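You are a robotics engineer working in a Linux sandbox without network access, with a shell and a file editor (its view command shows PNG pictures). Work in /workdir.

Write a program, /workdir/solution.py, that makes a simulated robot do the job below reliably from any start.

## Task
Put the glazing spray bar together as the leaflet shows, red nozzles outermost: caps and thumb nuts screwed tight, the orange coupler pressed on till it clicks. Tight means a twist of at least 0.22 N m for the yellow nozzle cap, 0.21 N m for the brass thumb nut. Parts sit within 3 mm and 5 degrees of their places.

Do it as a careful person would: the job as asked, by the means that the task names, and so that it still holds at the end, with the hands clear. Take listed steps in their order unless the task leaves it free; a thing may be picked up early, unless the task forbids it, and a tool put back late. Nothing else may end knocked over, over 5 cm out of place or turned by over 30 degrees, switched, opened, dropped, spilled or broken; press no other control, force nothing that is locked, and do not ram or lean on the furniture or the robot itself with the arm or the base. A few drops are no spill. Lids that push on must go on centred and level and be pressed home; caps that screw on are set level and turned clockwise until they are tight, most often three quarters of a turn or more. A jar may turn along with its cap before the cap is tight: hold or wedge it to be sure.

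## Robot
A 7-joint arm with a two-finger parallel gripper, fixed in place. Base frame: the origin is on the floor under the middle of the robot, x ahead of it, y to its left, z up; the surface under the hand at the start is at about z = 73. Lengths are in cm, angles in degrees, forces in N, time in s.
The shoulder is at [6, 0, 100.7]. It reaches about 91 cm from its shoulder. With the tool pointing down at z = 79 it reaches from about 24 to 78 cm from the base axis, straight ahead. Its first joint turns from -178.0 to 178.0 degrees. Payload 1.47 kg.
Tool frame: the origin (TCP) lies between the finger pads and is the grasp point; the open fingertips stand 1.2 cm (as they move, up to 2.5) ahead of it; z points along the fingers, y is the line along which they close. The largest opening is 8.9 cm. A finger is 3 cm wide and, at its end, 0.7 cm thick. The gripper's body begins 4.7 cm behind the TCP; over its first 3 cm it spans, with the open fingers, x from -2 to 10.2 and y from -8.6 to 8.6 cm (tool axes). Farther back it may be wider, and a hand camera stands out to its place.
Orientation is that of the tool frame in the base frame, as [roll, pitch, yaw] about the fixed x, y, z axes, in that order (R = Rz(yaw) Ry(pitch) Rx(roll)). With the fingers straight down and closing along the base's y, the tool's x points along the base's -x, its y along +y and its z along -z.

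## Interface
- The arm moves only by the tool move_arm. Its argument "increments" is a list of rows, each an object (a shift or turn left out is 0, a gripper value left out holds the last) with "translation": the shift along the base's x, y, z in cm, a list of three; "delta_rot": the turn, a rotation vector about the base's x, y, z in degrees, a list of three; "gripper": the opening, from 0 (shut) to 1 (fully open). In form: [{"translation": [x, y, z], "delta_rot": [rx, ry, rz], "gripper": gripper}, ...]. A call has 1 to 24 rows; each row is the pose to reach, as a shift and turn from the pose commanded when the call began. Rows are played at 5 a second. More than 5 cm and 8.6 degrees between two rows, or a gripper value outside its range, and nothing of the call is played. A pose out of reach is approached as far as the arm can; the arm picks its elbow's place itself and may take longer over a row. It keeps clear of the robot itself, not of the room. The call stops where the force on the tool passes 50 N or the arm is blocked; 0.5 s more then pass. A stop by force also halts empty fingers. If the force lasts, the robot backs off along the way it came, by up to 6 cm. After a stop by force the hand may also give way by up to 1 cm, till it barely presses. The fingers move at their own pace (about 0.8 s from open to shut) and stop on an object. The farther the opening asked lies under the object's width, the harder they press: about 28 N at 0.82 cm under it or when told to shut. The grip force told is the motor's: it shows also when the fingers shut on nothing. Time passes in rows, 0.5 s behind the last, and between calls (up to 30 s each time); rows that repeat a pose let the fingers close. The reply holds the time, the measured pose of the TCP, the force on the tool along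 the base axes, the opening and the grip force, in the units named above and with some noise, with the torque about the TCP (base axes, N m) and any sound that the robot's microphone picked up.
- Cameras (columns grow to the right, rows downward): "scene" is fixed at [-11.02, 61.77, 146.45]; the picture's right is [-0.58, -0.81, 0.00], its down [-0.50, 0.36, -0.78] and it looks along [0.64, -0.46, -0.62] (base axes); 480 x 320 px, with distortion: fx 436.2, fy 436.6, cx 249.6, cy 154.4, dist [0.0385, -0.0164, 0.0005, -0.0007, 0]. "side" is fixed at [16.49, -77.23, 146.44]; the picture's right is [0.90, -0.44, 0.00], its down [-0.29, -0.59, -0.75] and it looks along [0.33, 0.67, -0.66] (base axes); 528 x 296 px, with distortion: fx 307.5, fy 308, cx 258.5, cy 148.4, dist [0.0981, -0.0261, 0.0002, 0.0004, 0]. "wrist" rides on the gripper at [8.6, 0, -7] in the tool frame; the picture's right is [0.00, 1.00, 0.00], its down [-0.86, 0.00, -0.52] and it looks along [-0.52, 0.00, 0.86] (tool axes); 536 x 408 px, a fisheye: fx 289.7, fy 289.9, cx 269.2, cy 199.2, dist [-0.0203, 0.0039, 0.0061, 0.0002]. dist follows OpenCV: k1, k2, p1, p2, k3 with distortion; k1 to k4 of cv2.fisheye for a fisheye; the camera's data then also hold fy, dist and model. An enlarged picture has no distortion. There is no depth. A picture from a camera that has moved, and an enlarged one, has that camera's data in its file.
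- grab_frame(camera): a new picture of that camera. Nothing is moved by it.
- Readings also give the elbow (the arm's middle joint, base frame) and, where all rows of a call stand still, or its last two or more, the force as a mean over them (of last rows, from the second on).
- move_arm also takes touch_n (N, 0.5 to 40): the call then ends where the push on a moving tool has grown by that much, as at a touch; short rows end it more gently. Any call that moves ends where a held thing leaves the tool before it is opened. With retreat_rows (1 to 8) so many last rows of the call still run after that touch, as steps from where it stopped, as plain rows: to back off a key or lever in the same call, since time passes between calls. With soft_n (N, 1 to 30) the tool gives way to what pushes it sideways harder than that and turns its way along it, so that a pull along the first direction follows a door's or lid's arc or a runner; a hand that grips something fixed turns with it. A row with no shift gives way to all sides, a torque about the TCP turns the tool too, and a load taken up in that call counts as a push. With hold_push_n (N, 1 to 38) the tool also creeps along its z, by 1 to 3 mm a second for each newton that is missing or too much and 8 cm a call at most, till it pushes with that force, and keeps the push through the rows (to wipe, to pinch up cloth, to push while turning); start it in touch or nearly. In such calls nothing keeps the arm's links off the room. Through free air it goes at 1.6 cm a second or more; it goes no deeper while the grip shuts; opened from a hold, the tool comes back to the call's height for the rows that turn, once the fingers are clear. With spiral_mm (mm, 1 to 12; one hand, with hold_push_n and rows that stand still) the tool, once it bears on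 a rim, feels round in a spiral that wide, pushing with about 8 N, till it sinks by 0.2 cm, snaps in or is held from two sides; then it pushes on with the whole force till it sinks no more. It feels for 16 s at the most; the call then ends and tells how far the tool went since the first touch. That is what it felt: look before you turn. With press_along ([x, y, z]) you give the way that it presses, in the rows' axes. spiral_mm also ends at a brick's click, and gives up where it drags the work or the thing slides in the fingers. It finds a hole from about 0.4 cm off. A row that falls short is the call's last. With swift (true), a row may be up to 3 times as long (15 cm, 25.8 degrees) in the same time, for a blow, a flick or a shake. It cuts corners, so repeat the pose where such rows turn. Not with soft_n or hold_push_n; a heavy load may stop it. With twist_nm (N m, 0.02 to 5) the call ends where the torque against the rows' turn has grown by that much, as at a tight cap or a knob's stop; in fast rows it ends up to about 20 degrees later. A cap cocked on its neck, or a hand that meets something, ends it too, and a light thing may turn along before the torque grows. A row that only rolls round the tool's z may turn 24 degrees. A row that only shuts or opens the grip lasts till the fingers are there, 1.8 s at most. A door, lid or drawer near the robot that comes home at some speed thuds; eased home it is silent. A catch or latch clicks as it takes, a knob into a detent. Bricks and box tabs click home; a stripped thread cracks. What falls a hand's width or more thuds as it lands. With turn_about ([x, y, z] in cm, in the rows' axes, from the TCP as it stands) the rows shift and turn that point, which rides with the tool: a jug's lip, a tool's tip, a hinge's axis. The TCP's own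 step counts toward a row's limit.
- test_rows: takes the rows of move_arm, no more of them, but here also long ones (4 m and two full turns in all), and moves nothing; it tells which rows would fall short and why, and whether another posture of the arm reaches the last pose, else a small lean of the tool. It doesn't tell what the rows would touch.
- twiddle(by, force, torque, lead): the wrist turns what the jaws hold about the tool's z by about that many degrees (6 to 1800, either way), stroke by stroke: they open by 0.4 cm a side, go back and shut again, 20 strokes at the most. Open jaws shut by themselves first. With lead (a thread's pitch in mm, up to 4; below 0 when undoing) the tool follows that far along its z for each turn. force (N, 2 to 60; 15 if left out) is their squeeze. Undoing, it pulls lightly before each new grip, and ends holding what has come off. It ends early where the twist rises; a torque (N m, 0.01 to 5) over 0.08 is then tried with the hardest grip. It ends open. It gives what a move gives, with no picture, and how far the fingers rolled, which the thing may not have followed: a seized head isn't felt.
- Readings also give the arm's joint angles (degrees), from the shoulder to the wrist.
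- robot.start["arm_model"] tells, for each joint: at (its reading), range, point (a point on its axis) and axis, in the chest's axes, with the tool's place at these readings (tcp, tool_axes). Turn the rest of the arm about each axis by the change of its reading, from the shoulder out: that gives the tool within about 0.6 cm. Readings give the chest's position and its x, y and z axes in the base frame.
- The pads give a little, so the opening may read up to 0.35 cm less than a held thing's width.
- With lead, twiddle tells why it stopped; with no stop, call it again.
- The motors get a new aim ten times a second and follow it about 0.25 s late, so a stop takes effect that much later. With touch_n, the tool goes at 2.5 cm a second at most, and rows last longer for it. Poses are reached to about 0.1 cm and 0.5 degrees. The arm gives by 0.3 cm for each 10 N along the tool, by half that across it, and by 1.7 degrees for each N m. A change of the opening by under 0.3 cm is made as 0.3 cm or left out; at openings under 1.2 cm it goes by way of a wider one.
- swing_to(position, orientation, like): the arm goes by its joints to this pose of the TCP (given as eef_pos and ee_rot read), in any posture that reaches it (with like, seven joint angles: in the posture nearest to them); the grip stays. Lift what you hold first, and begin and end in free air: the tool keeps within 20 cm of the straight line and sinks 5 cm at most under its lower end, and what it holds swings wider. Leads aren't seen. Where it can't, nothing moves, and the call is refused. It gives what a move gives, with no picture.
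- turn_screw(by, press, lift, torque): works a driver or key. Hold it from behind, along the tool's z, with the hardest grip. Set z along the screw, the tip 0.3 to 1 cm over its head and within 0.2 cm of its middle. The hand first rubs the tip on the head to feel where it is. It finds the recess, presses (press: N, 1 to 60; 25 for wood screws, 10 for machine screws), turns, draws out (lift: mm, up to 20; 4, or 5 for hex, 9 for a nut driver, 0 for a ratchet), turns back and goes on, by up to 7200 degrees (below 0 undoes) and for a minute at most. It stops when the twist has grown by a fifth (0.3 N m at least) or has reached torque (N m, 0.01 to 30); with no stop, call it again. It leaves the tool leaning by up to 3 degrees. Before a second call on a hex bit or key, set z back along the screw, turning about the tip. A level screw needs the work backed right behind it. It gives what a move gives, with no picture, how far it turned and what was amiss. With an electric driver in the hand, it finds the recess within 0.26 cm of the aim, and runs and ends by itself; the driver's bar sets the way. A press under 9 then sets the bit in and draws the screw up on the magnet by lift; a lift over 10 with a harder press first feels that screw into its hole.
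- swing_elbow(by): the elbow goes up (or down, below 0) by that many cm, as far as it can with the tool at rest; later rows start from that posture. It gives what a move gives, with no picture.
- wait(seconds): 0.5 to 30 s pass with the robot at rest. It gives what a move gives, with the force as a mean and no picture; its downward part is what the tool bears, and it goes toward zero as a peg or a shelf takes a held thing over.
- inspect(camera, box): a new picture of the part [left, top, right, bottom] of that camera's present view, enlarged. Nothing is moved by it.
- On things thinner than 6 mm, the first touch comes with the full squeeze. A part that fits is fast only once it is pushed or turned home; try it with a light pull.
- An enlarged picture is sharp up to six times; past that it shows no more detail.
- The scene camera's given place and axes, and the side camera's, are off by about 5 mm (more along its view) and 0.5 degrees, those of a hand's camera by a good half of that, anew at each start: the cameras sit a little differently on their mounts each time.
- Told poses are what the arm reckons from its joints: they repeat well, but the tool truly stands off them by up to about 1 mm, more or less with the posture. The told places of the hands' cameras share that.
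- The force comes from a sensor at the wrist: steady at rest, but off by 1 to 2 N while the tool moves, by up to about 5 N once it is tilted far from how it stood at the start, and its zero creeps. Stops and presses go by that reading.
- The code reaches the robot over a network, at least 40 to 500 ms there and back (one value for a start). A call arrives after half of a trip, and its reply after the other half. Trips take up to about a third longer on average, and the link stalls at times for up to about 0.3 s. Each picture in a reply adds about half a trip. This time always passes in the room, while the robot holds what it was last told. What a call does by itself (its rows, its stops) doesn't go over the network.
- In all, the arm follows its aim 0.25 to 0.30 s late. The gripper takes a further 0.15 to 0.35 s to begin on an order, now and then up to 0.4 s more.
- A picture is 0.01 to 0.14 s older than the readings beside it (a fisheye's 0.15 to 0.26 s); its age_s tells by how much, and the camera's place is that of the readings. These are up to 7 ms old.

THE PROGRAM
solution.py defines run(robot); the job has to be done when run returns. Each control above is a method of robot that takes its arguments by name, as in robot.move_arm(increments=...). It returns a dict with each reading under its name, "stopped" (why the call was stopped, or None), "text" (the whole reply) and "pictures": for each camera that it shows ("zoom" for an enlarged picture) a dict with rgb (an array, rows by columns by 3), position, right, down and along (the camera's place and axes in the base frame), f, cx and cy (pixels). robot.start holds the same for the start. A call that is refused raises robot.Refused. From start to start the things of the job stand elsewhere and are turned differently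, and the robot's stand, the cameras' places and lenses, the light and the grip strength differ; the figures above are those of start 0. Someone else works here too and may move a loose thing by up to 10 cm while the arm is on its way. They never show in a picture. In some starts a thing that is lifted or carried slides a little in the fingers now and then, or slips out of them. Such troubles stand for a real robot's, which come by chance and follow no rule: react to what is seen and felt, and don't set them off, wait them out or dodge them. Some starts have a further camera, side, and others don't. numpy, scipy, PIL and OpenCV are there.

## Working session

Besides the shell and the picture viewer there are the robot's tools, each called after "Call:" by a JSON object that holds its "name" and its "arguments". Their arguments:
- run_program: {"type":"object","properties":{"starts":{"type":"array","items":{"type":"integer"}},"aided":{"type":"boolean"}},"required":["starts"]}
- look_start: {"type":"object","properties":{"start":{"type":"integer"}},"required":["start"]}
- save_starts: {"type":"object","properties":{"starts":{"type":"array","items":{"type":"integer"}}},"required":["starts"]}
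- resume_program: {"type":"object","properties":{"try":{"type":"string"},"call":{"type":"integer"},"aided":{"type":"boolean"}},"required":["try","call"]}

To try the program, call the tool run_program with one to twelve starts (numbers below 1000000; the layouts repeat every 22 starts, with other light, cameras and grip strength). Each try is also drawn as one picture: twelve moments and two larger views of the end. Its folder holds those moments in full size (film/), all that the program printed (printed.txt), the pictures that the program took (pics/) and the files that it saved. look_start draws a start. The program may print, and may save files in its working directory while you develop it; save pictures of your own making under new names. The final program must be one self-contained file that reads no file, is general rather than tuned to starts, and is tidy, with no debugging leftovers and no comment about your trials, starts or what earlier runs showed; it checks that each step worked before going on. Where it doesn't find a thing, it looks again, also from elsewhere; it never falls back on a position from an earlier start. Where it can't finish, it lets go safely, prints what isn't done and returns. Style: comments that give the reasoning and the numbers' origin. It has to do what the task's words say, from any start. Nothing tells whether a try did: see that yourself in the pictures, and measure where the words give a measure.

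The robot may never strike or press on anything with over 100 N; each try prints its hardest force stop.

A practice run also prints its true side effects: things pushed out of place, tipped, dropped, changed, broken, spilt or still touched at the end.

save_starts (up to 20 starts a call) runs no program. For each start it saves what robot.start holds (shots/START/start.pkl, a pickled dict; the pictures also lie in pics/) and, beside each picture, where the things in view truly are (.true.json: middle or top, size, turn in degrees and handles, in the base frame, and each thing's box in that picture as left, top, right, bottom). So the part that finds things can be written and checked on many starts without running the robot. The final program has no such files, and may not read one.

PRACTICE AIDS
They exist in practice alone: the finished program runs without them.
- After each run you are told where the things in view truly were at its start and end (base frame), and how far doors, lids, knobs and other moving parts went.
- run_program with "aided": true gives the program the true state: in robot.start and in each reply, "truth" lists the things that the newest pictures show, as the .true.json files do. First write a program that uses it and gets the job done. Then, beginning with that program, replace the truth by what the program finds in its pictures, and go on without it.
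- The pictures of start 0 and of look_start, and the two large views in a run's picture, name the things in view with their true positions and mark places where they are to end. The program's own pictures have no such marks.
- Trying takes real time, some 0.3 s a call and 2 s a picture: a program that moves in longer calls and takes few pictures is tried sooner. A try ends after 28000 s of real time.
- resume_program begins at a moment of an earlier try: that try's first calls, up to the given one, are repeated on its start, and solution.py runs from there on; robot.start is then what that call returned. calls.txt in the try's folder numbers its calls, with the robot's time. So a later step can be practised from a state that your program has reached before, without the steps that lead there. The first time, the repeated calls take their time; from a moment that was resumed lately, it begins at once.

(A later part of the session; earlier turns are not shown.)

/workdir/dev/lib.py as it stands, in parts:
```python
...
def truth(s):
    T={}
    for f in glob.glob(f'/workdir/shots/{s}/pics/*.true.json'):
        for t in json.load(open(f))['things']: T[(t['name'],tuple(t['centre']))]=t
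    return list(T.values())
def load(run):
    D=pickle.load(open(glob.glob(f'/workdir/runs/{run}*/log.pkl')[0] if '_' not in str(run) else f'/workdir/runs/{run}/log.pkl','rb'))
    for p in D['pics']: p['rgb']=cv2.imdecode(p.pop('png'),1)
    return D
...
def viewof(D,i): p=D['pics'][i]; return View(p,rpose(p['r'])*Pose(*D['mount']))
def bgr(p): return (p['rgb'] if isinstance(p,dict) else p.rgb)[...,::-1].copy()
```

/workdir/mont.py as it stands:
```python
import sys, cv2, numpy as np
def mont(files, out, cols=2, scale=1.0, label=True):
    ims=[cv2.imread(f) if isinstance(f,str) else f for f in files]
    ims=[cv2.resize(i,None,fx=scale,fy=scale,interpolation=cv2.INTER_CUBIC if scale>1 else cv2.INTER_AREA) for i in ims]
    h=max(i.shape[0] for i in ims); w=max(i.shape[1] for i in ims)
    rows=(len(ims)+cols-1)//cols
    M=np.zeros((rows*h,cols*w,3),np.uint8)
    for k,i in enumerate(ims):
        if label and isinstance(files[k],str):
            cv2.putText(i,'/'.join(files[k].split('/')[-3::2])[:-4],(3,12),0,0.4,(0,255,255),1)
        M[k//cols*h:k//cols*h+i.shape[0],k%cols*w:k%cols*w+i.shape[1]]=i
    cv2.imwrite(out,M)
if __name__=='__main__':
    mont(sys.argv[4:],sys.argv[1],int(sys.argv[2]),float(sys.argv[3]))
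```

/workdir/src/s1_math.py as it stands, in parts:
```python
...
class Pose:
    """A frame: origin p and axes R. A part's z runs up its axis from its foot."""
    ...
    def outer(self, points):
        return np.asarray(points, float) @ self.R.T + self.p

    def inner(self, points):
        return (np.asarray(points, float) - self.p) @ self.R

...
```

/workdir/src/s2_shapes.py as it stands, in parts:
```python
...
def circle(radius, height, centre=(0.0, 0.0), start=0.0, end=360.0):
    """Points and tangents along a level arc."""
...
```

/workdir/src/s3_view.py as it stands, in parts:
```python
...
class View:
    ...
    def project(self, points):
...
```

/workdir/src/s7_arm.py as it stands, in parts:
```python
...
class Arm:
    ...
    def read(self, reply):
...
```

```bash
cd /workdir && sed -n '88,100p;283,288p;440,462p' runs/017_start2/log.txt | cut -c1-190; echo ======6; sed -n '546,556p' runs/017_start6/log.txt | cut -c1-190; sed -n '557,600p' runs/017_start6/log.txt | grep "SURVEY\|examine" | cut -c1-250; echo =====11;  sed -n '538,548p' runs/017_start11/log.txt | cut -c1-190;  sed -n '549,600p' runs/017_start11/log.txt | grep "SURVEY\|examine" | cut -c1-250
```

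```text
 fit - white filter d [0.03, -0.07, -0.21] tilt 0.2 m 0.674 pic 24
 fit - white filter d [-0.12, -0.2, -0.05] tilt 0.6 m 0.259 pic 24
 fit - white filter d [-0.24, -0.49, -0.01] tilt 1.0 m 0.206 pic 24
CHECK white filter True m 0.674 [-0.07, -0.03, -0.21] 0.206
   #94 swing_to  [41.44, 63.19, 83.33] w 4.13 gf 0.1 F [0.1, 0.0, 0.2] Tz 0.0
   #95 move_arm  [41.42, 63.2, 83.34] w 3.14 gf 0.2 F [0.1, -0.3, 0.2] Tz 0.0
   #97 pic 25
 examine blue strainer [41.30 63.50 73.13 t0.0 y0] -> blue strainer [41.10 63.09 73.09 t0.1 y-0] m 0.814 pic 25 0.1s
   #98 move_arm {'touch_n': 4} [41.07, 63.08, 81.61] w 3.14 gf 0.1 F [0.1, -0.1, 0.3] Tz 0.0
   #99 move_arm {'touch_n': 3} [40.96, 63.4, 77.87] w 3.14 gf 0.0 F [0.0, -0.1, 0.2] Tz 0.0
   #100 move_arm  [40.98, 63.39, 77.89] w 0.0 gf 21.5 F [0.0, -0.1, 0.3] Tz -0.01
SETBACK the fingers missed the blue strainer
   #101 move_arm  [40.98, 63.39, 77.89] w 1.09 gf 0.1 F [-0.1, -0.1, 0.3] Tz -0.02
 held True [-0.91, 0.02, 3.55] axis [0.71, 0.0, -0.7] m 0.81 pic 59
 put_down [30.52 40.66 76.27 t134.0 y60] 0.2s
   REFUSED swing_to it found no way there; nothing moved
 noway the arm refused a move
   #274 move_arm {'touch_n': 6} [32.05, 49.35, 82.17] w 2.05 gf 28.3 F [-0.2, 0.5, -0.1] Tz 0.02
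   #275 move_arm {'touch_n': 6} [32.06, 49.37, 86.26] w 2.05 gf 27.9 F [-0.1, 0.5, 0.0] Tz 0.01
 fit - blue strainer d [0.08, 0.1, -0.08] tilt 0.3 m 0.771 pic 90
   #420 pic 91
 held True [0.09, -0.01, 3.62] axis [-0.0, 0.01, -1.0] m 0.61 pic 91
   #421 move_arm {'touch_n': 4} [39.67, 15.7, 84.93] w 1.28 gf 27.9 F [-0.3, -0.1, 0.5] Tz -0.01
   #423 pic 92
 held True [0.09, -0.03, 3.62] axis [-0.01, 0.02, -1.0] m 0.59 pic 92
   #424 move_arm  [39.65, 15.85, 85.09] w 1.28 gf 27.8 F [-0.3, -0.5, 0.4] Tz -0.01
   #426 move_arm  [39.72, 15.67, 84.94] w 1.28 gf 27.6 F [-0.3, -0.3, 0.6] Tz -0.01
   #428 move_arm {'touch_n': 3} [39.71, 15.73, 83.85] w 1.28 gf 27.8 F [-0.5, -0.3, 1.4] Tz -0.01 STOP stopped in row 7: the force on the tool changed by as much as was asked; the commanded 
 sink short -0.052 side [0.04, -0.03] F [-0.5, -0.4, 1.1]
   #430 move_arm  [39.71, 15.72, 83.85] w 2.37 gf 0.0 F [-0.3, -0.3, 0.9] Tz -0.01
   #431 move_arm {'touch_n': 8} [39.61, 15.72, 89.41] w 2.37 gf 0.0 F [-0.3, -0.4, 0.6] Tz -0.01
   #433 pic 93
 fit - green nozzle d [0.11, 0.09, -0.07] tilt 0.5 m 0.827 pic 93
 fit - green nozzle d [-0.05, 0.2, -0.46] tilt 1.0 m 0.619 pic 93
 fit - green nozzle d [-0.23, 0.34, -0.21] tilt 0.9 m 0.248 pic 93
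CHECK green nozzle True m 0.827 [0.09, -0.11, -0.07] 0.535
   #434 swing_to  [41.56, 45.24, 82.12] w 2.37 gf 0.0 F [-0.4, -0.4, 0.4] Tz -0.01
   #436 pic 94
 examine red nozzle [39.53 45.57 73.07 t0.3 y0] -> red nozzle [39.55 45.55 73.06 t0.2 y0] m 0.823 pic 94 0.1s
SETBACK no red nozzle was found that could be picked up
   #437 move_arm {'touch_n': 8} [41.59, 45.36, 87.6] w 2.37 gf 0.2 F [-0.2, -0.3, 0.6] Tz -0.01
   #438 swing_to  [43.55, 45.04, 97.08] w 2.37 gf 0.0 F [-0.5, -0.4, 0.5] Tz -0.01
======6
   #495 pic 87
 examine yellow cap [38.30 -11.20 73.04 t0.0 y0] -> brass nut [38.22 -11.03 73.07 t0.2 y0] m 0.876 pic 87 0.1s
   #496 swing_to  [35.83, 6.7, 81.67] w 4.56 gf 0.0 F [0.2, 0.0, -0.6] Tz -0.03
   #497 move_arm  [35.85, 6.67, 81.66] w 4.56 gf 0.0 F [0.1, -0.1, -0.6] Tz -0.03
   #499 pic 88
 examine yellow cap [35.85 6.65 73.04 t0.0 y0] -> yellow cap [35.63 6.57 72.98 t0.4 y0] m 0.834 pic 88 0.1s
   #500 move_arm {'touch_n': 4} [35.61, 6.56, 80.0] w 4.56 gf 0.0 F [0.0, 0.1, -0.5] Tz -0.04
   #501 move_arm {'touch_n': 3} [35.65, 6.6, 76.07] w 4.56 gf 0.0 F [0.2, -0.2, -0.4] Tz -0.03
   #502 move_arm  [35.66, 6.61, 76.09] w 0.0 gf 16.1 F [0.0, -0.1, -0.5] Tz -0.03
SETBACK the fingers missed the yellow cap
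   #503 move_arm  [35.66, 6.61, 76.08] w 1.08 gf 0.1 F [0.1, 0.1, -0.4] Tz -0.03
SURVEY bar [54.14 -16.32 73.04 t0.0 y88] tray [56.50 31.15 73.04 t0.0 y93] leaflet [71.55 11.90 73.04 t0.0 y-12] 10 gre(73,-26) yel(41,3) ora(44,-27) yel(38,-36) yel(38,-11) red(53,-6) gre(84,-13) gre(99,-61) gre(97,-59) red(53,-11)
 examine yellow cap [41.10 3.50 73.04 t0.0 y0] -> yellow cap [41.15 3.31 72.99 t0.3 y-0] m 0.85 pic 99 0.1s
=====11
CHECK yellow cap True m 0.758 [0.14, -0.01, -0.14] 0.419
   #488 swing_to  [40.82, 20.25, 91.02] w 4.53 gf 0.1 F [-0.2, -0.1, -0.1] Tz 0.01
   #489 swing_to  [30.51, 41.83, 81.78] w 4.53 gf 0.1 F [0.0, -0.2, -0.1] Tz 0.01
   #490 move_arm  [30.51, 41.83, 81.78] w 4.53 gf 0.0 F [0.0, -0.2, -0.3] Tz 0.01
   #492 pic 86
 examine yellow cap [30.44 41.85 73.07 t0.0 y0] -> yellow cap [30.22 41.81 73.02 t0.5 y0] m 0.835 pic 86 0.1s
   #493 move_arm {'touch_n': 4} [30.12, 41.91, 79.88] w 4.53 gf 0.1 F [-0.2, -0.2, -0.3] Tz 0.02
   #494 move_arm {'touch_n': 3} [30.28, 41.76, 76.21] w 4.53 gf 0.1 F [-0.4, -0.2, 0.1] Tz 0.02
   #495 move_arm  [30.29, 41.74, 76.22] w 0.0 gf 22.8 F [-0.3, -0.1, 0.1] Tz 0.01
SETBACK the fingers missed the yellow cap
   #496 move_arm  [30.29, 41.74, 76.22] w 1.08 gf 0.1 F [-0.3, 0.1, 0.1] Tz 0.02
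SURVEY bar [46.71 41.15 73.07 t0.0 y-106] tray [23.27 55.95 73.07 t0.0 y135] leaflet [56.43 50.01 73.07 t0.0 y41] 10 gre(68,19) ora(85,24) yel(74,-2) yel(72,9) yel(33,33) yel(72,-0) gre(118,20) gre(115,20) ora(44,31) gre(37,19)
 examine yellow cap [73.75 -1.96 73.07 t0.0 y0] -> brass nut [73.62 -1.67 73.04 t0.1 y0] m 0.867 pic 97 0.1s
 examine yellow cap [72.02 8.68 73.07 t0.0 y0] -> brass nut [71.72 8.74 73.05 t0.1 y-0] m 0.86 pic 98 0.1s
 examine yellow cap [32.67 33.18 73.07 t0.0 y0] -> yellow cap [32.58 32.67 73.01 t0.4 y0] m 0.865 pic 99 0.1s
```

```bash
cd /workdir && sed -n '450,700p' runs/017_start9/log.txt | grep -v "pic [0-9]*$\|swing_to" | cut -c1-230 | head -50;  sed -n '450,700p' runs/017_start9/log.txt | grep "examine" | cut -c1-200; echo; sed -n '476,492p' runs/017_start7/log.txt | cut -c1-190
```

```text
   #411 move_arm  [30.98, 18.21, 81.88] w 4.52 gf 0.0 F [-0.4, 0.0, -0.1] Tz -0.01
 examine yellow cap [30.99 18.22 73.25 t0.0 y0] -> yellow cap [31.15 17.73 73.12 t0.1 y-0] m 0.877 pic 77 0.1s
   #414 move_arm {'touch_n': 4} [31.2, 17.69, 80.1] w 4.52 gf 0.0 F [-0.3, -0.2, 0.0] Tz -0.01
   #415 move_arm {'touch_n': 3} [31.13, 17.77, 76.31] w 4.52 gf 0.1 F [-0.3, -0.2, 0.0] Tz -0.01
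   #416 move_arm  [31.11, 17.77, 76.3] w 3.56 gf 26.9 F [-0.3, -0.1, 0.0] Tz -0.01
   #417 move_arm {'touch_n': 6} [31.08, 17.76, 77.3] w 3.56 gf 28.2 F [-0.4, -0.2, -0.3] Tz 0.0
   #418 move_arm {'touch_n': 6} [31.14, 17.75, 81.27] w 1.96 gf 1.6 F [-0.2, -0.1, 0.1] Tz -0.02 STOP stopped in row 9: the held thing left the tool; the commanded pose is now the measured one
SETBACK the yellow cap slipped out of the fingers
   #419 move_arm {'touch_n': 8} [31.11, 17.73, 86.78] w 0.0 gf 22.6 F [-0.3, -0.2, -0.1] Tz -0.01
   #421 move_arm  [30.29, 15.91, 97.26] w 8.87 gf 0.2 F [-0.3, -0.3, -0.1] Tz -0.01
SURVEY bar [55.63 15.78 73.25 t0.0 y131] tray [23.32 56.09 73.25 t0.0 y135] leaflet [55.74 48.41 73.25 t0.0 y55] 9 gre(81,26) yel(31,17) ora(51,-4) yel(65,2) yel(72,21) gre(81,-20) gre(79,44) gre(54,90) gre(81,46)
bar [55.63 15.78 73.25 t0.0 y131]
   #453 move_arm  [31.01, 17.3, 81.89] w 4.61 gf 0.1 F [-0.4, -0.3, 0.0] Tz -0.01
 examine yellow cap [30.99 17.23 73.25 t0.0 y0] -> yellow cap [31.37 17.41 73.12 t0.6 y-0] m 0.813 pic 88 0.1s
   #456 move_arm {'touch_n': 4} [31.4, 17.34, 80.14] w 4.61 gf 0.0 F [-0.2, -0.4, -0.1] Tz -0.01
   #457 move_arm {'touch_n': 3} [31.33, 17.37, 76.25] w 4.61 gf 0.0 F [-0.4, -0.3, -0.3] Tz -0.01
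   #458 move_arm  [31.31, 17.36, 76.26] w 3.44 gf 28.1 F [-0.4, -0.3, -0.2] Tz -0.01
   #459 move_arm {'touch_n': 6} [31.29, 17.37, 77.26] w 3.44 gf 27.7 F [-0.3, -0.3, -0.2] Tz -0.01
   #460 move_arm {'touch_n': 6} [31.31, 17.39, 81.26] w 3.44 gf 27.4 F [-0.3, -0.2, -0.4] Tz -0.01
 grabbed yellow cap hold [0.03, 0.0, 3.14] tool [31.36 17.38 76.26 t179.4 y-30] after None drop 0.0 w 3.44
   #466 move_arm {'touch_n': 4} [41.59, 32.06, 86.39] w 3.44 gf 28.0 F [-0.3, -0.1, -0.1] Tz 0.0
   #469 move_arm {'touch_n': 3} [41.58, 32.05, 82.74] w 3.44 gf 28.0 F [-0.2, -0.2, 0.0] Tz -0.02 STOP stopped in row 20: the force on the tool changed by as much as was asked; the commanded pose now lies on the row's line, as far
 sink short 0.072 side [-0.03, -0.03] F [-0.3, -2.9, 0.5]
   #471 move_arm {'twist_nm': 0.14, 'hold_push_n': 4} [41.43, 32.1, 82.61] w 3.4 gf 27.5 F [-3.3, -3.8, 2.8] Tz 0.02
   #472 move_arm  [41.43, 32.1, 82.61] w 4.39 gf 0.1 F [-0.3, -0.3, -0.1] Tz 0.0
   #473 move_arm  [41.64, 32.15, 82.49] w 4.39 gf 0.2 F [-0.4, -0.4, -0.2] Tz -0.01
   #474 move_arm  [41.6, 32.07, 82.49] w 3.53 gf 27.4 F [-0.6, -2.6, 0.3] Tz 0.0
   #475 move_arm {'twist_nm': 0.14} [41.41, 32.13, 82.36] w 3.53 gf 28.1 F [-3.1, -0.8, -0.3] Tz 0.02
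   #476 move_arm  [41.46, 32.11, 82.5] w 4.45 gf 0.1 F [-0.4, -0.2, -0.2] Tz -0.01
   #477 move_arm  [41.56, 32.04, 82.5] w 4.45 gf 0.0 F [-0.6, -0.5, -0.6] Tz -0.01
   #478 move_arm  [41.6, 32.05, 82.51] w 3.53 gf 27.7 F [-0.3, 0.4, -0.1] Tz -0.01
   #479 move_arm {'twist_nm': 0.14} [41.45, 32.08, 82.39] w 3.53 gf 27.7 F [0.5, 0.4, -2.4] Tz -0.04
   #480 move_arm  [41.44, 32.1, 82.48] w 4.39 gf 0.1 F [-0.3, -0.3, -0.2] Tz 0.0
   #481 move_arm  [41.59, 32.02, 82.49] w 4.39 gf 0.0 F [-0.4, -0.4, -0.2] Tz -0.01
   #482 move_arm  [41.6, 32.05, 82.49] w 3.47 gf 28.0 F [-0.1, 0.5, 0.0] Tz -0.01
   #483 move_arm {'twist_nm': 0.14} [41.42, 32.1, 82.37] w 3.44 gf 27.9 F [0.3, 0.2, -2.3] Tz -0.03
   #484 move_arm  [41.45, 32.1, 82.47] w 4.48 gf 0.1 F [-0.3, -0.2, -0.3] Tz -0.01
   #485 move_arm  [41.48, 32.08, 82.51] w 4.48 gf 0.1 F [-0.2, -0.2, -0.2] Tz -0.01
   #486 move_arm  [41.49, 32.06, 82.5] w 3.56 gf 28.2 F [-0.1, -0.3, 0.0] Tz -0.02
   #487 move_arm {'twist_nm': 0.14} [41.52, 32.06, 82.38] w 3.56 gf 28.0 F [-2.5, -0.7, -1.9] Tz -0.04
   #488 move_arm  [41.53, 32.03, 82.47] w 4.45 gf 0.1 F [-0.3, -0.1, -0.3] Tz -0.01
   #489 move_arm  [41.54, 32.06, 82.48] w 4.45 gf 0.1 F [-0.1, -0.1, -0.1] Tz -0.01
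   #490 move_arm  [41.53, 32.04, 82.49] w 3.44 gf 27.8 F [-0.3, -0.1, -0.3] Tz -0.03
   #491 move_arm {'twist_nm': 0.14} [41.51, 32.07, 82.45] w 3.4 gf 27.2 F [0.0, 1.5, -0.1] Tz -0.15 STOP stopped in row 11: the torque grew by the amount asked; the commanded pose is now the measured one
   #492 move_arm  [41.51, 32.07, 82.45] w 3.4 gf 27.0 F [-0.2, 0.0, -0.2] Tz 0.19
   #493 move_arm  [41.51, 32.07, 82.45] w 3.4 gf 26.6 F [0.5, 0.2, -0.2] Tz 0.17
   #494 move_arm  [41.51, 32.07, 82.45] w 3.4 gf 27.0 F [0.3, 0.0, -0.2] Tz 0.15
   #495 move_arm  [41.51, 32.06, 82.45] w 3.4 gf 26.7 F [-0.1, -0.5, 0.1] Tz 0.23
   #496 move_arm  [41.51, 32.06, 82.45] w 3.4 gf 27.4 F [-0.2, -0.4, -0.3] Tz 0.25
   #497 move_arm  [41.51, 32.06, 82.44] w 3.4 gf 27.4 F [-2.1, -1.9, 2.1] Tz 0.33
 examine yellow cap [30.99 18.22 73.25 t0.0 y0] -> yellow cap [31.15 17.73 73.12 t0.1 y-0] m 0.877 pic 77 0.1s
 examine yellow cap [30.99 17.23 73.25 t0.0 y0] -> yellow cap [31.37 17.41 73.12 t0.6 y-0] m 0.813 pic 88 0.1s
 examine yellow cap [64.90 2.13 73.25 t0.0 y0] -> brass nut [64.75 2.16 73.25 t0.2 y0] m 0.858 pic 93 0.1s
 examine yellow cap [71.58 21.19 73.25 t0.0 y0] -> brass nut [71.50 21.06 73.26 t0.0 y0] m 0.86 pic 94 0.1s
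 examine yellow cap [71.83 21.44 73.25 t0.0 y0] -> brass nut [71.57 21.04 73.29 t0.3 y-0] m 0.875 pic 105 0.1s
 examine yellow cap [64.90 2.13 73.25 t0.0 y0] -> brass nut [64.83 2.10 73.28 t0.5 y0] m 0.878 pic 106 0.1s
 examine yellow cap [71.58 21.19 73.25 t0.0 y0] -> brass nut [71.50 21.09 73.29 t0.2 y-0] m 0.865 pic 117 0.1s
 examine yellow cap [64.90 2.13 73.25 t0.0 y0] -> brass nut [64.73 2.17 73.26 t0.1 y-0] m 0.901 pic 118 0.1s
 examine yellow cap [64.90 2.13 73.25 t0.0 y0] -> brass nut [64.75 2.10 73.25 t0.5 y0] m 0.87 pic 129 0.1s
 examine yellow cap [71.58 21.19 73.25 t0.0 y0] -> brass nut [71.53 21.03 73.25 t0.5 y0] m 0.857 pic 130 0.1s
 examine yellow cap [19.12 25.64 73.25 t0.0 y0] -> yellow cap [18.14 24.72 73.13 t0.5 y0] m 0.815 pic 131 0.1s

   #440 move_arm  [41.53, 33.42, 81.66] w 4.65 gf 0.1 F [0.5, 0.2, -0.4] Tz -0.01
   #442 pic 88
 examine yellow cap [41.55 33.40 73.01 t0.0 y0] -> yellow cap [41.36 33.55 72.95 t0.5 y0] m 0.807 pic 88 0.1s
   #443 move_arm {'touch_n': 4} [41.33, 33.55, 79.96] w 4.65 gf 0.1 F [0.5, -0.1, -0.6] Tz -0.01
   #444 move_arm {'touch_n': 3} [41.34, 33.6, 76.07] w 4.65 gf 0.0 F [0.7, 0.1, -0.7] Tz -0.02
   #445 move_arm  [41.33, 33.6, 76.08] w 3.4 gf 27.4 F [0.8, 0.1, -0.7] Tz -0.02
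   #446 move_arm {'touch_n': 6} [41.39, 33.56, 77.1] w 3.4 gf 28.4 F [0.5, -0.1, -1.1] Tz -0.02
   #447 move_arm {'touch_n': 6} [41.3, 33.58, 81.07] w 3.4 gf 28.2 F [0.7, 0.0, -0.8] Tz -0.02
 grabbed yellow cap hold [-0.02, 0.0, 3.13] tool [41.34 33.56 76.09 t179.5 y165] after None drop 0.0 w 3.4
   #448 swing_to  [54.95, 11.05, 94.98] w 3.4 gf 27.9 F [0.4, -0.1, -0.8] Tz -0.01
   #449 swing_to  [54.91, 10.86, 88.77] w 3.35 gf 28.3 F [0.5, 0.1, -0.9] Tz -0.01
   #451 pic 89
 fit - green nozzle d [0.06, -0.05, -0.02] tilt 0.4 m 0.805 pic 89
   #452 pic 90
 held False [-0.02, 0.0, 3.13] axis [0.0, -0.0, -1.0] m 0.41 pic 90
SETBACK the yellow cap doesn't sit in the fingers as it should
   #453 move_arm {'touch_n': 6} [54.9, 10.86, 89.8] w 3.35 gf 27.7 F [0.7, 0.0, -0.9] Tz -0.01
```

```bash
cd /workdir && cat src/s6b_survey.py dev/lib.py; grep SURVEY runs/017_start9/log.txt | cut -c100-330; grep SURVEY runs/017_start2/log.txt | cut -c1-400
```

```text
# ---------------------------------------------------------------- finding things from above

# Colours are told in the plane of log(red/green) and log(blue/green), counted from the table's
# own colour, which cancels the light's and the camera's cast. Each has a range of directions
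# (degrees) and of distances; mixing with the table at a rim changes only the distance.
COLOURS = {"table": (-180, 180, 0.0, 0.17), "grey": (-5, 55, 0.2, 0.7), "red": (-16, 11, 0.85, 9),
           "orange": (-44, -18, 0.75, 9), "yellow": (-85, -44, 0.4, 9),
           "green": (-178, -115, 0.25, 9), "blue": (65, 140, 0.3, 9)}


def log_colours(view):
    return np.log(cv2.GaussianBlur(view.rgb.astype(np.float32), (0, 0), 0.8) + 6.0)


def table_tone(views):
    """The log colour of the green table, which is the largest green thing in any wide picture."""
    greens = []
    for view in views:
        hue, saturation, value = cv2.split(cv2.cvtColor(view.rgb, cv2.COLOR_RGB2HSV))
        greens.append(log_colours(view)[(hue > 48) & (hue < 92) & (saturation > 35) & (value > 35)])
    greens = np.vstack(greens)
    return np.median(greens, 0) if len(greens) > 200 else np.zeros(3, np.float32)


def colour_masks(view, tone):
    d = log_colours(view) - tone
    red, blue = d[..., 0] - d[..., 1], d[..., 2] - d[..., 1]
    direction, distance = np.degrees(np.arctan2(blue, red)), np.hypot(red, blue)
    lit = d.max(2) > -1.1
    masks = {name: lit & (direction >= a) & (direction <= b) & (distance >= near) & (distance < far)
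             for name, (a, b, near, far) in COLOURS.items()}
    # Brass that mirrors the lamp is burnt out to a pale yellow.
    glare = (view.rgb[..., 1] > 190) & (blue < 0.02) & (red > 0.2) & (red < 0.75)
    masks["yellow"] |= glare
    masks["grey"] &= ~glare
    return masks


def find_table(views, z, robot_at):
    """The table as a frame in its middle, x pointing away from the robot, and its half sizes."""
    cell = 0.8
    span = np.arange(-130.0, 130.0, cell)
    grid = np.dstack(np.meshgrid(span, span) + (np.full((len(span),) * 2, z),))
    green = np.zeros(grid.shape[:2], np.uint8)
    for view in views:
        mask = colour_masks(view, table_tone([view]))["table"]
        green |= sample(mask.astype(np.uint8), view.project(grid), True)
    green = cv2.morphologyEx(green, cv2.MORPH_OPEN, np.ones((7, 7), np.uint8))
    # The bar and the leaflet can cut the green in two; gaps of up to 17 cm are bridged.
    green = cv2.morphologyEx(green, cv2.MORPH_CLOSE, cv2.getStructuringElement(cv2.MORPH_ELLIPSE, (21, 21)),
                             borderType=cv2.BORDER_CONSTANT, borderValue=0)
    count, labels, stats, _ = cv2.connectedComponentsWithStats(green)
    if count < 2:
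        return None, None
    cells = cv2.findNonZero((labels == 1 + stats[1:, 4].argmax()).astype(np.uint8))
    middle, sides, angle = cv2.minAreaRect(cells)
    middle = np.append(span[0] + cell * np.array(middle), z)
    yaw = angle + (0 if sides[0] < sides[1] else 90)
    yaw += 0 if level(yaw) @ (middle - robot_at) > 0 else 180
    return flat(middle, yaw), cell * np.array(sorted(sides)) / 2


def covered(view, clouds, margin):
    """The pixels that these convex clouds of points cover, and margin pixels round them."""
    mask = np.zeros(view.size[::-1], np.uint8)
    for points in clouds:
        cv2.fillConvexPoly(mask, cv2.convexHull(view.project(points).round().astype(np.int32)), 1)
    return cv2.dilate(mask, np.ones((2 * margin + 1,) * 2, np.uint8)) > 0


class Chart:
    """Level slices through the air over the table. Each cell holds the share of the pictures
    that show each colour there; only on a thing's own surface do they all agree.

    sights are pairs of a view and the tool's pose. Fingers, palm (the picture's lowest
    seventh) and leaflet are left out, and the grey of the known solids.
    """

    CELL = 0.35
    LEVELS = 0.5 + 0.95 * np.arange(11)

    def __init__(self, room, sights, known=(), leaflet=None):
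        self.room = room
        x, y = (np.arange(-half, half, self.CELL) for half in room.table_half)
        self.grid = room.table.outer(np.dstack(np.meshgrid(x, y) + (np.zeros((len(y), len(x))),)))
        votes = np.zeros((len(self.LEVELS), len(y), len(x), len(COLOURS) + 1), np.float32)
        for view, tool in sights:
            masks = colour_masks(view, room.tone)
            masks["grey"] &= ~covered(view, [corners(solid) for solid in known], 4)
            counts = ~covered(view, [tool.outer(finger) for finger in finger_points(FULL_OPENING)], 8)
            counts[int(0.85 * len(counts)):] = False
            if leaflet:
                counts &= ~covered(view, [leaflet.outer(LEAFLET_OUTLINE)], 0)
            layers = (np.dstack([*masks.values(), counts]) & counts[..., None]).astype(np.uint8)
            for slice_votes, height in zip(votes, self.LEVELS):
                points = self.grid + height * UP
                # Pictures from straight above count most: they are sharpest and hide least.
                way = points - view.camera.p
                weight = (way[..., 2] ** 2 / (way ** 2).sum(2)) ** 3
                slice_votes += sample(layers, view.project(points), True) * weight[..., None]
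        self.shares = {name: votes[..., i] / (votes[..., -1] + 0.01) for i, name in enumerate(COLOURS)}
        self.things = (votes[..., -1] - votes[..., 0]) / (votes[..., -1] + 0.01)

    def slice_at(self, height):
        return int(np.abs(self.LEVELS - height).argmin())

    def match(self, layer, template, size, yaws, margin=0.0):
        """The frame, at least margin from the table's edges, in which the template fits best, and
        by how much its inside beats its surroundings. template(points) gives (height, inside,
        surroundings) for each slice."""
        span = np.arange(-int(size / self.CELL), int(size / self.CELL) + 1) * self.CELL
        points = np.dstack(np.meshgrid(span, span) + (np.zeros((len(span),) * 2),))
        slices = [(layer[self.slice_at(height)], (inside / inside.sum() - around / around.sum()).astype(np.float32))
                  for height, inside, around in template(points)]
        best, allowed = (-1.0, None), self.room.on_table(self.grid, margin)
        for yaw in yaws:
            spin = cv2.getRotationMatrix2D((len(span) // 2,) * 2, -yaw, 1.0)
            merit = allowed * sum(cv2.filter2D(image, -1, cv2.warpAffine(kernel, spin, kernel.shape),
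                                               borderType=cv2.BORDER_CONSTANT) for image, kernel in slices)
            if merit.max() / len(slices) > best[0]:
                place = self.grid[np.unravel_index(merit.argmax(), merit.shape)]
                best = merit.max() / len(slices), flat(place, self.room.table.yaw + yaw)
        return best

    def match_solids(self, layer, solids, heights, size, yaws, margin):
        def template(points):
            for height in heights:
                tops = distances((points + (height - 0.2) * UP).reshape(-1, 3), solids) < 0
                inside = tops.reshape(points.shape[:2])
                away = cv2.distanceTransform((~inside).astype(np.uint8), cv2.DIST_L2, 3) * self.CELL
                yield height, inside, (away > 0.3) & (away < 1.8)

        return self.match(layer, template, size, yaws, margin)

    def leaflet(self):
        """Only the sheet's lower edge and the ends of it are sharp on the chart."""
        def template(points):
            x, y = points[..., 0], np.abs(points[..., 1])
            inside = (x > 0) & (x < 4) & (y < LEAFLET_HALF)
            yield 0.5, inside, (np.abs(x) < 3) & (y < LEAFLET_HALF + 5) & ~inside

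        return self.match(self.shares["grey"], template, 27, np.arange(-70, 71, 2))

    def bar(self):
        middle = Pose([-14.0, 0, 0])
        solids = bar_solids(middle) + [solid for seat in self.room.seats if seat.done
                                       for solid in Part(seat.kind, middle * seat.home).solids()]
        merit, frame = self.match_solids(self.things, solids, (4.3, HOUSING_TOP), 20, np.arange(0, 360, 2), 6)
        return merit, frame * middle

    def tray(self):
        return self.match_solids(self.shares["grey"], tray_solids(Pose(np.zeros(3))), (TRAY_TOP,), 14,
                                 np.arange(0, 180, 3), 4)

    def cover(self):
        return self.match_solids(self.shares["grey"], plate_solids(Pose(np.zeros(3)), 0, 0.5), (0.5,), 10,
                                 np.arange(0, 180, 4), 2)

    def spots(self):
        """(merit, kind, place) of each patch that may be a loose part, the plainest first."""
        room, found = self.room, []
        for kind in (FILTER, STRAINER, RED, GREEN, CAP, COUPLER):
            inner, outer = (gaussian_filter(self.shares[kind.colour], (0, width, width))
                            for width in np.array([0.6, 1.8]) * kind.radius / self.CELL)
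            # The rims of other things look grey too, so grey has to stand out more.
            merit = inner - 2 * outer if kind is FILTER else inner - outer
            for i, row, column in np.argwhere((merit == maximum_filter(merit, (1, 5, 5))) & (merit > 0.12)):
                place = self.grid[row, column] + self.LEVELS[i] * UP
                borne = self.LEVELS[i] < room.support(place) + 3.5
                if borne and room.on_table(place, 2.5) and distances(place[None], room.tall_solids()) > 0:
                    found.append((merit[i, row, column], kind, place))
        kept = []
        for merit, kind, place in sorted(found, key=lambda spot: -spot[0]):
            # A patch also shows, fainter, aslant over and under the part.
            if all(across(place, other) > 2.0 + (kind is sort and merit < 0.8 * more) * abs(place[2] - other[2])
                   for more, sort, other in kept):
                kept.append((merit, kind, place))
        return kept
import sys,glob,pickle,json,time; sys.path+=['/workdir']
for _f in sorted(glob.glob('/workdir/src/s*.py')): exec(compile(open(_f).read(),_f,'exec'))
from mont import mont
def overlay(v,sh,pose,screens=(),im=None):
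    im=v.rgb[...,::-1].copy() if im is None else im; P,T=visible_edges(v,sh,pose,screens)
    for u in v.project(pose.outer(P)): cv2.circle(im,tuple((u*16).round().astype(int)),16,(255,255,255) if im[int(u[1]),int(u[0])].mean()<110 else (0,0,255),-1,cv2.LINE_AA,4)
    return im
def truth(s):
    T={}
    for f in glob.glob(f'/workdir/shots/{s}/pics/*.true.json'):
        for t in json.load(open(f))['things']: T[(t['name'],tuple(t['centre']))]=t
    return list(T.values())
def load(run):
    D=pickle.load(open(glob.glob(f'/workdir/runs/{run}*/log.pkl')[0] if '_' not in str(run) else f'/workdir/runs/{run}/log.pkl','rb'))
    for p in D['pics']: p['rgb']=cv2.imdecode(p.pop('png'),1)
    return D
def rpose(r): return Pose(r['eef_pos'],Rotation.from_euler('xyz',r['ee_rot'],degrees=True).as_matrix())
def viewof(D,i): p=D['pics'][i]; return View(p,rpose(p['r'])*Pose(*D['mount']))
def bgr(p): return (p['rgb'] if isinstance(p,dict) else p.rgb)[...,::-1].copy()
.00 t0.0 y55] 18 gre(81,27) yel(28,65) blu(32,46) yel(4,70) blu(22,43) gre(51,44) ora(51,-4) blu(8,40) blu(14,48) red(39,53) yel(72,21) gre(12,56) yel(65,2) red(12,63) yel(31,18) gre(66,16) gre(73,36) gre(54,90)
.25 t0.0 y55] 16 gre(81,26) yel(28,65) blu(32,46) gre(51,44) ora(51,-4) blu(22,43) blu(8,40) yel(5,69) blu(14,47) red(39,53) gre(12,56) yel(72,21) red(12,63) yel(65,2) yel(31,18) gre(66,16)
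.25 t0.0 y55] 9 gre(81,26) yel(31,17) ora(51,-4) yel(65,2) yel(72,21) gre(81,-20) gre(79,44) gre(54,90) gre(81,46)
.25 t0.0 y55] 7 gre(81,26) ora(51,-4) yel(72,21) yel(65,2) gre(48,29) gre(43,35) gre(46,32)
.25 t0.0 y55] 4 gre(81,26) ora(51,-4) yel(72,21) yel(65,2)
.25 t0.0 y55] 6 gre(81,26) ora(51,-4) yel(65,2) yel(72,21) yel(19,26) gre(55,89)
SURVEY bar [39.55 -5.80 73.00 t0.0 y90] tray [46.20 42.85 73.00 t0.0 y90] leaflet [65.10 11.35 73.00 t0.0 y-4] 17 gre(57,-24) blu(51,58) blu(41,64) yel(55,11) yel(67,40) yel(63,47) blu(44,32) blu(35,47) ora(24,-17) red(40,46) yel(59,-12) yel(40,-26) gre(25,-27) yel(25,56) red(27,27) gre(32,31) gre(23,39)
SURVEY bar [39.63 -5.74 73.13 t0.0 y90] tray [46.20 43.20 73.13 t0.0 y90] leaflet [65.10 11.00 73.13 t0.0 y-4] 17 gre(58,-24) blu(41,63) yel(55,11) yel(62,47) yel(67,40) blu(50,58) blu(44,32) blu(35,47) ora(24,-17) red(40,46) yel(59,-12) yel(40,-26) red(27,27) gre(25,-27) yel(26,55) gre(32,31) gre(24,39)
SURVEY bar [39.61 -5.75 73.13 t0.0 y90] tray [46.20 42.85 73.13 t0.0 y90] leaflet [65.10 10.65 73.13 t0.0 y-4] 18 gre(58,-24) blu(51,58) yel(62,47) yel(67,40) yel(25,56) blu(44,32) blu(35,47) ora(24,-17) yel(55,11) yel(40,-26) blu(42,72) red(27,27) gre(23,39) yel(59,-12) red(40,46) blu(42,69) gre(32,31) blu(42,67)
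SURVEY bar [39.61 -5.75 73.13 t0.0 y90] tray [45.85 43.20 73.13 t0.0 y90] leaflet [65.10 11.35 73.13 t0.0 y-4] 15 gre(58,-24) yel(55,11) blu(55,25) yel(62,47) yel(67,40) ora(24,-17) yel(25,56) red(40,46) yel(59,-12) yel(40,-26) gre(32,31) red(27,27) gre(24,39) gre(58,70) gre(80,-12)
SURVEY bar [39.61 -5.75 73.13 t0.0 y90] tray [46.20 43.20 73.13 t0.0 y90] leaflet [65.10 11.00 73.13 t0.0 y-4] 9 gre(58,-24) yel(55,11) yel(62,47) yel(67,40) ora(24,-17) red(40,46) yel(59,-12) yel(40,-26) yel(25,56)
```

```bash
cd /workdir && cat > dev/chk9.py <<'E'
exec(open('/workdir/dev/lib.py').read())
D=load('017_start9'); T=Pose(*D['table']); print(T.p,T.yaw,D['half'],T.inner([18.14,24.72,73]))
idx=[i for i,p in enumerate(D['pics']) if p['tag']=='sweep']; print(idx)
ims=[]
for i in idx[:8]+idx[-8:]:
    v=viewof(D,i); im=bgr(v); u=v.project(np.array([[18.14,24.72,74.5]]))[0]; cv2.circle(im,tuple(u.astype(int)),22,(0,0,255),1); cv2.imwrite(f'tmp/a{len(ims)}.png',im); ims.append(f'tmp/a{len(ims)}.png')
mont('tmp/m.png',4,0.7,ims)
E
cat mont.py | head -20; python3 dev/chk9.py; python3 - <<'E'
exec(open('/workdir/dev/lib.py').read())
for t in truth(9): print(t['name'],t['centre'])
E
```

```text
import sys, cv2, numpy as np
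def mont(files, out, cols=2, scale=1.0, label=True):
    ims=[cv2.imread(f) if isinstance(f,str) else f for f in files]
    ims=[cv2.resize(i,None,fx=scale,fy=scale,interpolation=cv2.INTER_CUBIC if scale>1 else cv2.INTER_AREA) for i in ims]
    h=max(i.shape[0] for i in ims); w=max(i.shape[1] for i in ims)
    rows=(len(ims)+cols-1)//cols
    M=np.zeros((rows*h,cols*w,3),np.uint8)
    for k,i in enumerate(ims):
        if label and isinstance(files[k],str):
            cv2.putText(i,'/'.join(files[k].split('/')[-3::2])[:-4],(3,12),0,0.4,(0,255,255),1)
        M[k//cols*h:k//cols*h+i.shape[0],k%cols*w:k%cols*w+i.shape[1]]=i
    cv2.imwrite(out,M)
if __name__=='__main__':
    mont(sys.argv[4:],sys.argv[1],int(sys.argv[2]),float(sys.argv[3]))
[55.2  41.2  73.25] 45.0 [39.31513672 67.03372192] [-37.85849706  14.55225756  -0.25      ]
[]
steel spray bar [46.2, 26.5, 76.8]
blue strainer [21.9, 42.9, 74.3]
red nozzle [12.2, 63.0, 74.1]
blue strainer [32.5, 46.4, 74.3]
green nozzle [12.4, 55.7, 74.2]
blue strainer [8.5, 40.2, 74.3]
green nozzle [50.7, 43.6, 74.2]
blue strainer [14.1, 47.4, 74.3]
red nozzle [39.3, 52.5, 74.0]
white filter [65.7, 15.9, 74.7]
filter cover [81.1, 26.2, 74.7]
yellow nozzle cap [18.1, 24.6, 74.4]
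yellow nozzle cap [4.7, 68.8, 74.4]
yellow nozzle cap [27.7, 65.2, 74.4]
yellow nozzle cap [31.1, 17.7, 74.4]
brass thumb nut [64.7, 2.2, 73.9][ WARN:0@1.231] global loadsave.cpp:275 findDecoder imread_('t'): can't open/read file: check file path/integrity
[ WARN:0@1.231] global loadsave.cpp:275 findDecoder imread_('m'): can't open/read file: check file path/integrity
[ WARN:0@1.231] global loadsave.cpp:275 findDecoder imread_('p'): can't open/read file: check file path/integrity
[ WARN:0@1.231] global loadsave.cpp:275 findDecoder imread_('m'): can't open/read file: check file path/integrity
[ WARN:0@1.231] global loadsave.cpp:275 findDecoder imread_('p'): can't open/read file: check file path/integrity
[ WARN:0@1.231] global loadsave.cpp:275 findDecoder imread_('n'): can't open/read file: check file path/integrity
[ WARN:0@1.231] global loadsave.cpp:275 findDecoder imread_('g'): can't open/read file: check file path/integrity
Traceback (most recent call last):
  File "/workdir/dev/chk9.py", line 7, in <module>
    mont('tmp/m.png',4,0.7,ims)
    ~~~~^^^^^^^^^^^^^^^^^^^^^^^
  File "/workdir/mont.py", line 4, in mont
    ims=[cv2.resize(i,None,fx=scale,fy=scale,interpolation=cv2.INTER_CUBIC if scale>1 else cv2.INTER_AREA) for i in ims]
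                                                                              ^^^^^^^
TypeError: '>' not supported between instances of 'list' and 'int'
```

```bash
cd /workdir && cat > dev/chk9.py <<'E'
exec(open('/workdir/dev/lib.py').read())
for s in (2,4,5,6,7,8,9,10,11):
    D=load(f'017_start{s}'); T=Pose(*D['table']); P=np.array([t['centre'] for t in truth(s) if 'centre' in t]); Q=T.inner(P)
    print(s,T.p.round(1),round(T.yaw,1),D['half'].round(1),'shoulder',T.inner(D['shoulder']).round(1),'things x',Q[:,0].min().round(1),Q[:,0].max().round(1),'y',Q[:,1].min().round(1),Q[:,1].max().round(1))
D=load('017_start9'); T=Pose(*D['table']); h=D['half']
ims=[]
for i in range(8):
    v=viewof(D,i); im=bgr(v); u=v.project(np.array([[18.14,24.72,74.5]]))[0]; cv2.circle(im,tuple(u.astype(int)),22,(0,0,255),1)
    t=np.linspace(-1,1,120); E=np.vstack([np.c_[t*h[0],0*t+s*h[1],0*t] for s in(1,-1)]+[np.c_[0*t+s*h[0],t*h[1],0*t] for s in(1,-1)])
    for u in v.project(T.outer(E)):
        if np.isfinite(u).all() and abs(u).max()<2000: cv2.circle(im,tuple(u.astype(int)),1,(255,0,255),-1)
    ims.append(im)
mont(ims,'tmp/m.png',4,0.7)
E
python3 dev/chk9.py
```

```text
2 [57.6 10.  73.1] 0.0 [38.  64.8] shoulder [-51.6 -10.   27.5] things x -34.1 9.0 y -37.0 53.0
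4 [71.6 -0.4 73. ] -0.0 [37.6 64.8] shoulder [-65.6   0.4  27.7] things x -33.2 1.9 y -37.4 52.6
5 [62.  -5.2 73. ] 0.0 [37.6 64.8] shoulder [-56.    5.2  27.7] things x -34.4 2.7 y -40.2 48.9
6 [66.8  0.  73. ] -0.0 [37.6 64.4] shoulder [-60.8   0.   27.7] things x -35.3 6.5 y -39.2 48.4
7 [62.8  4.4 73. ] -0.0 [38.4 64.8] shoulder [-56.8  -4.4  27.7] things x -34.6 1.2 y -27.2 51.4
8 [67.6  9.6 73.1] -0.0 [38.4 65.2] shoulder [-61.6  -9.6  27.6] things x -34.1 6.0 y -44.9 49.1
9 [55.2 41.2 73.2] 45.0 [39.3 67. ] shoulder [-63.9   5.7  27.4] things x -38.0 7.7 y -34.3 55.2
10 [ 50.8 -44.4  73. ] -45.0 [38.5 65.1] shoulder [-63.1  -0.3  27.7] things x -35.3 4.4 y -45.7 52.5
11 [55.  40.6 73.1] 45.0 [38.2 65.1] shoulder [-63.3   5.9  27.6] things x -33.2 3.0 y -34.3 50.0
```

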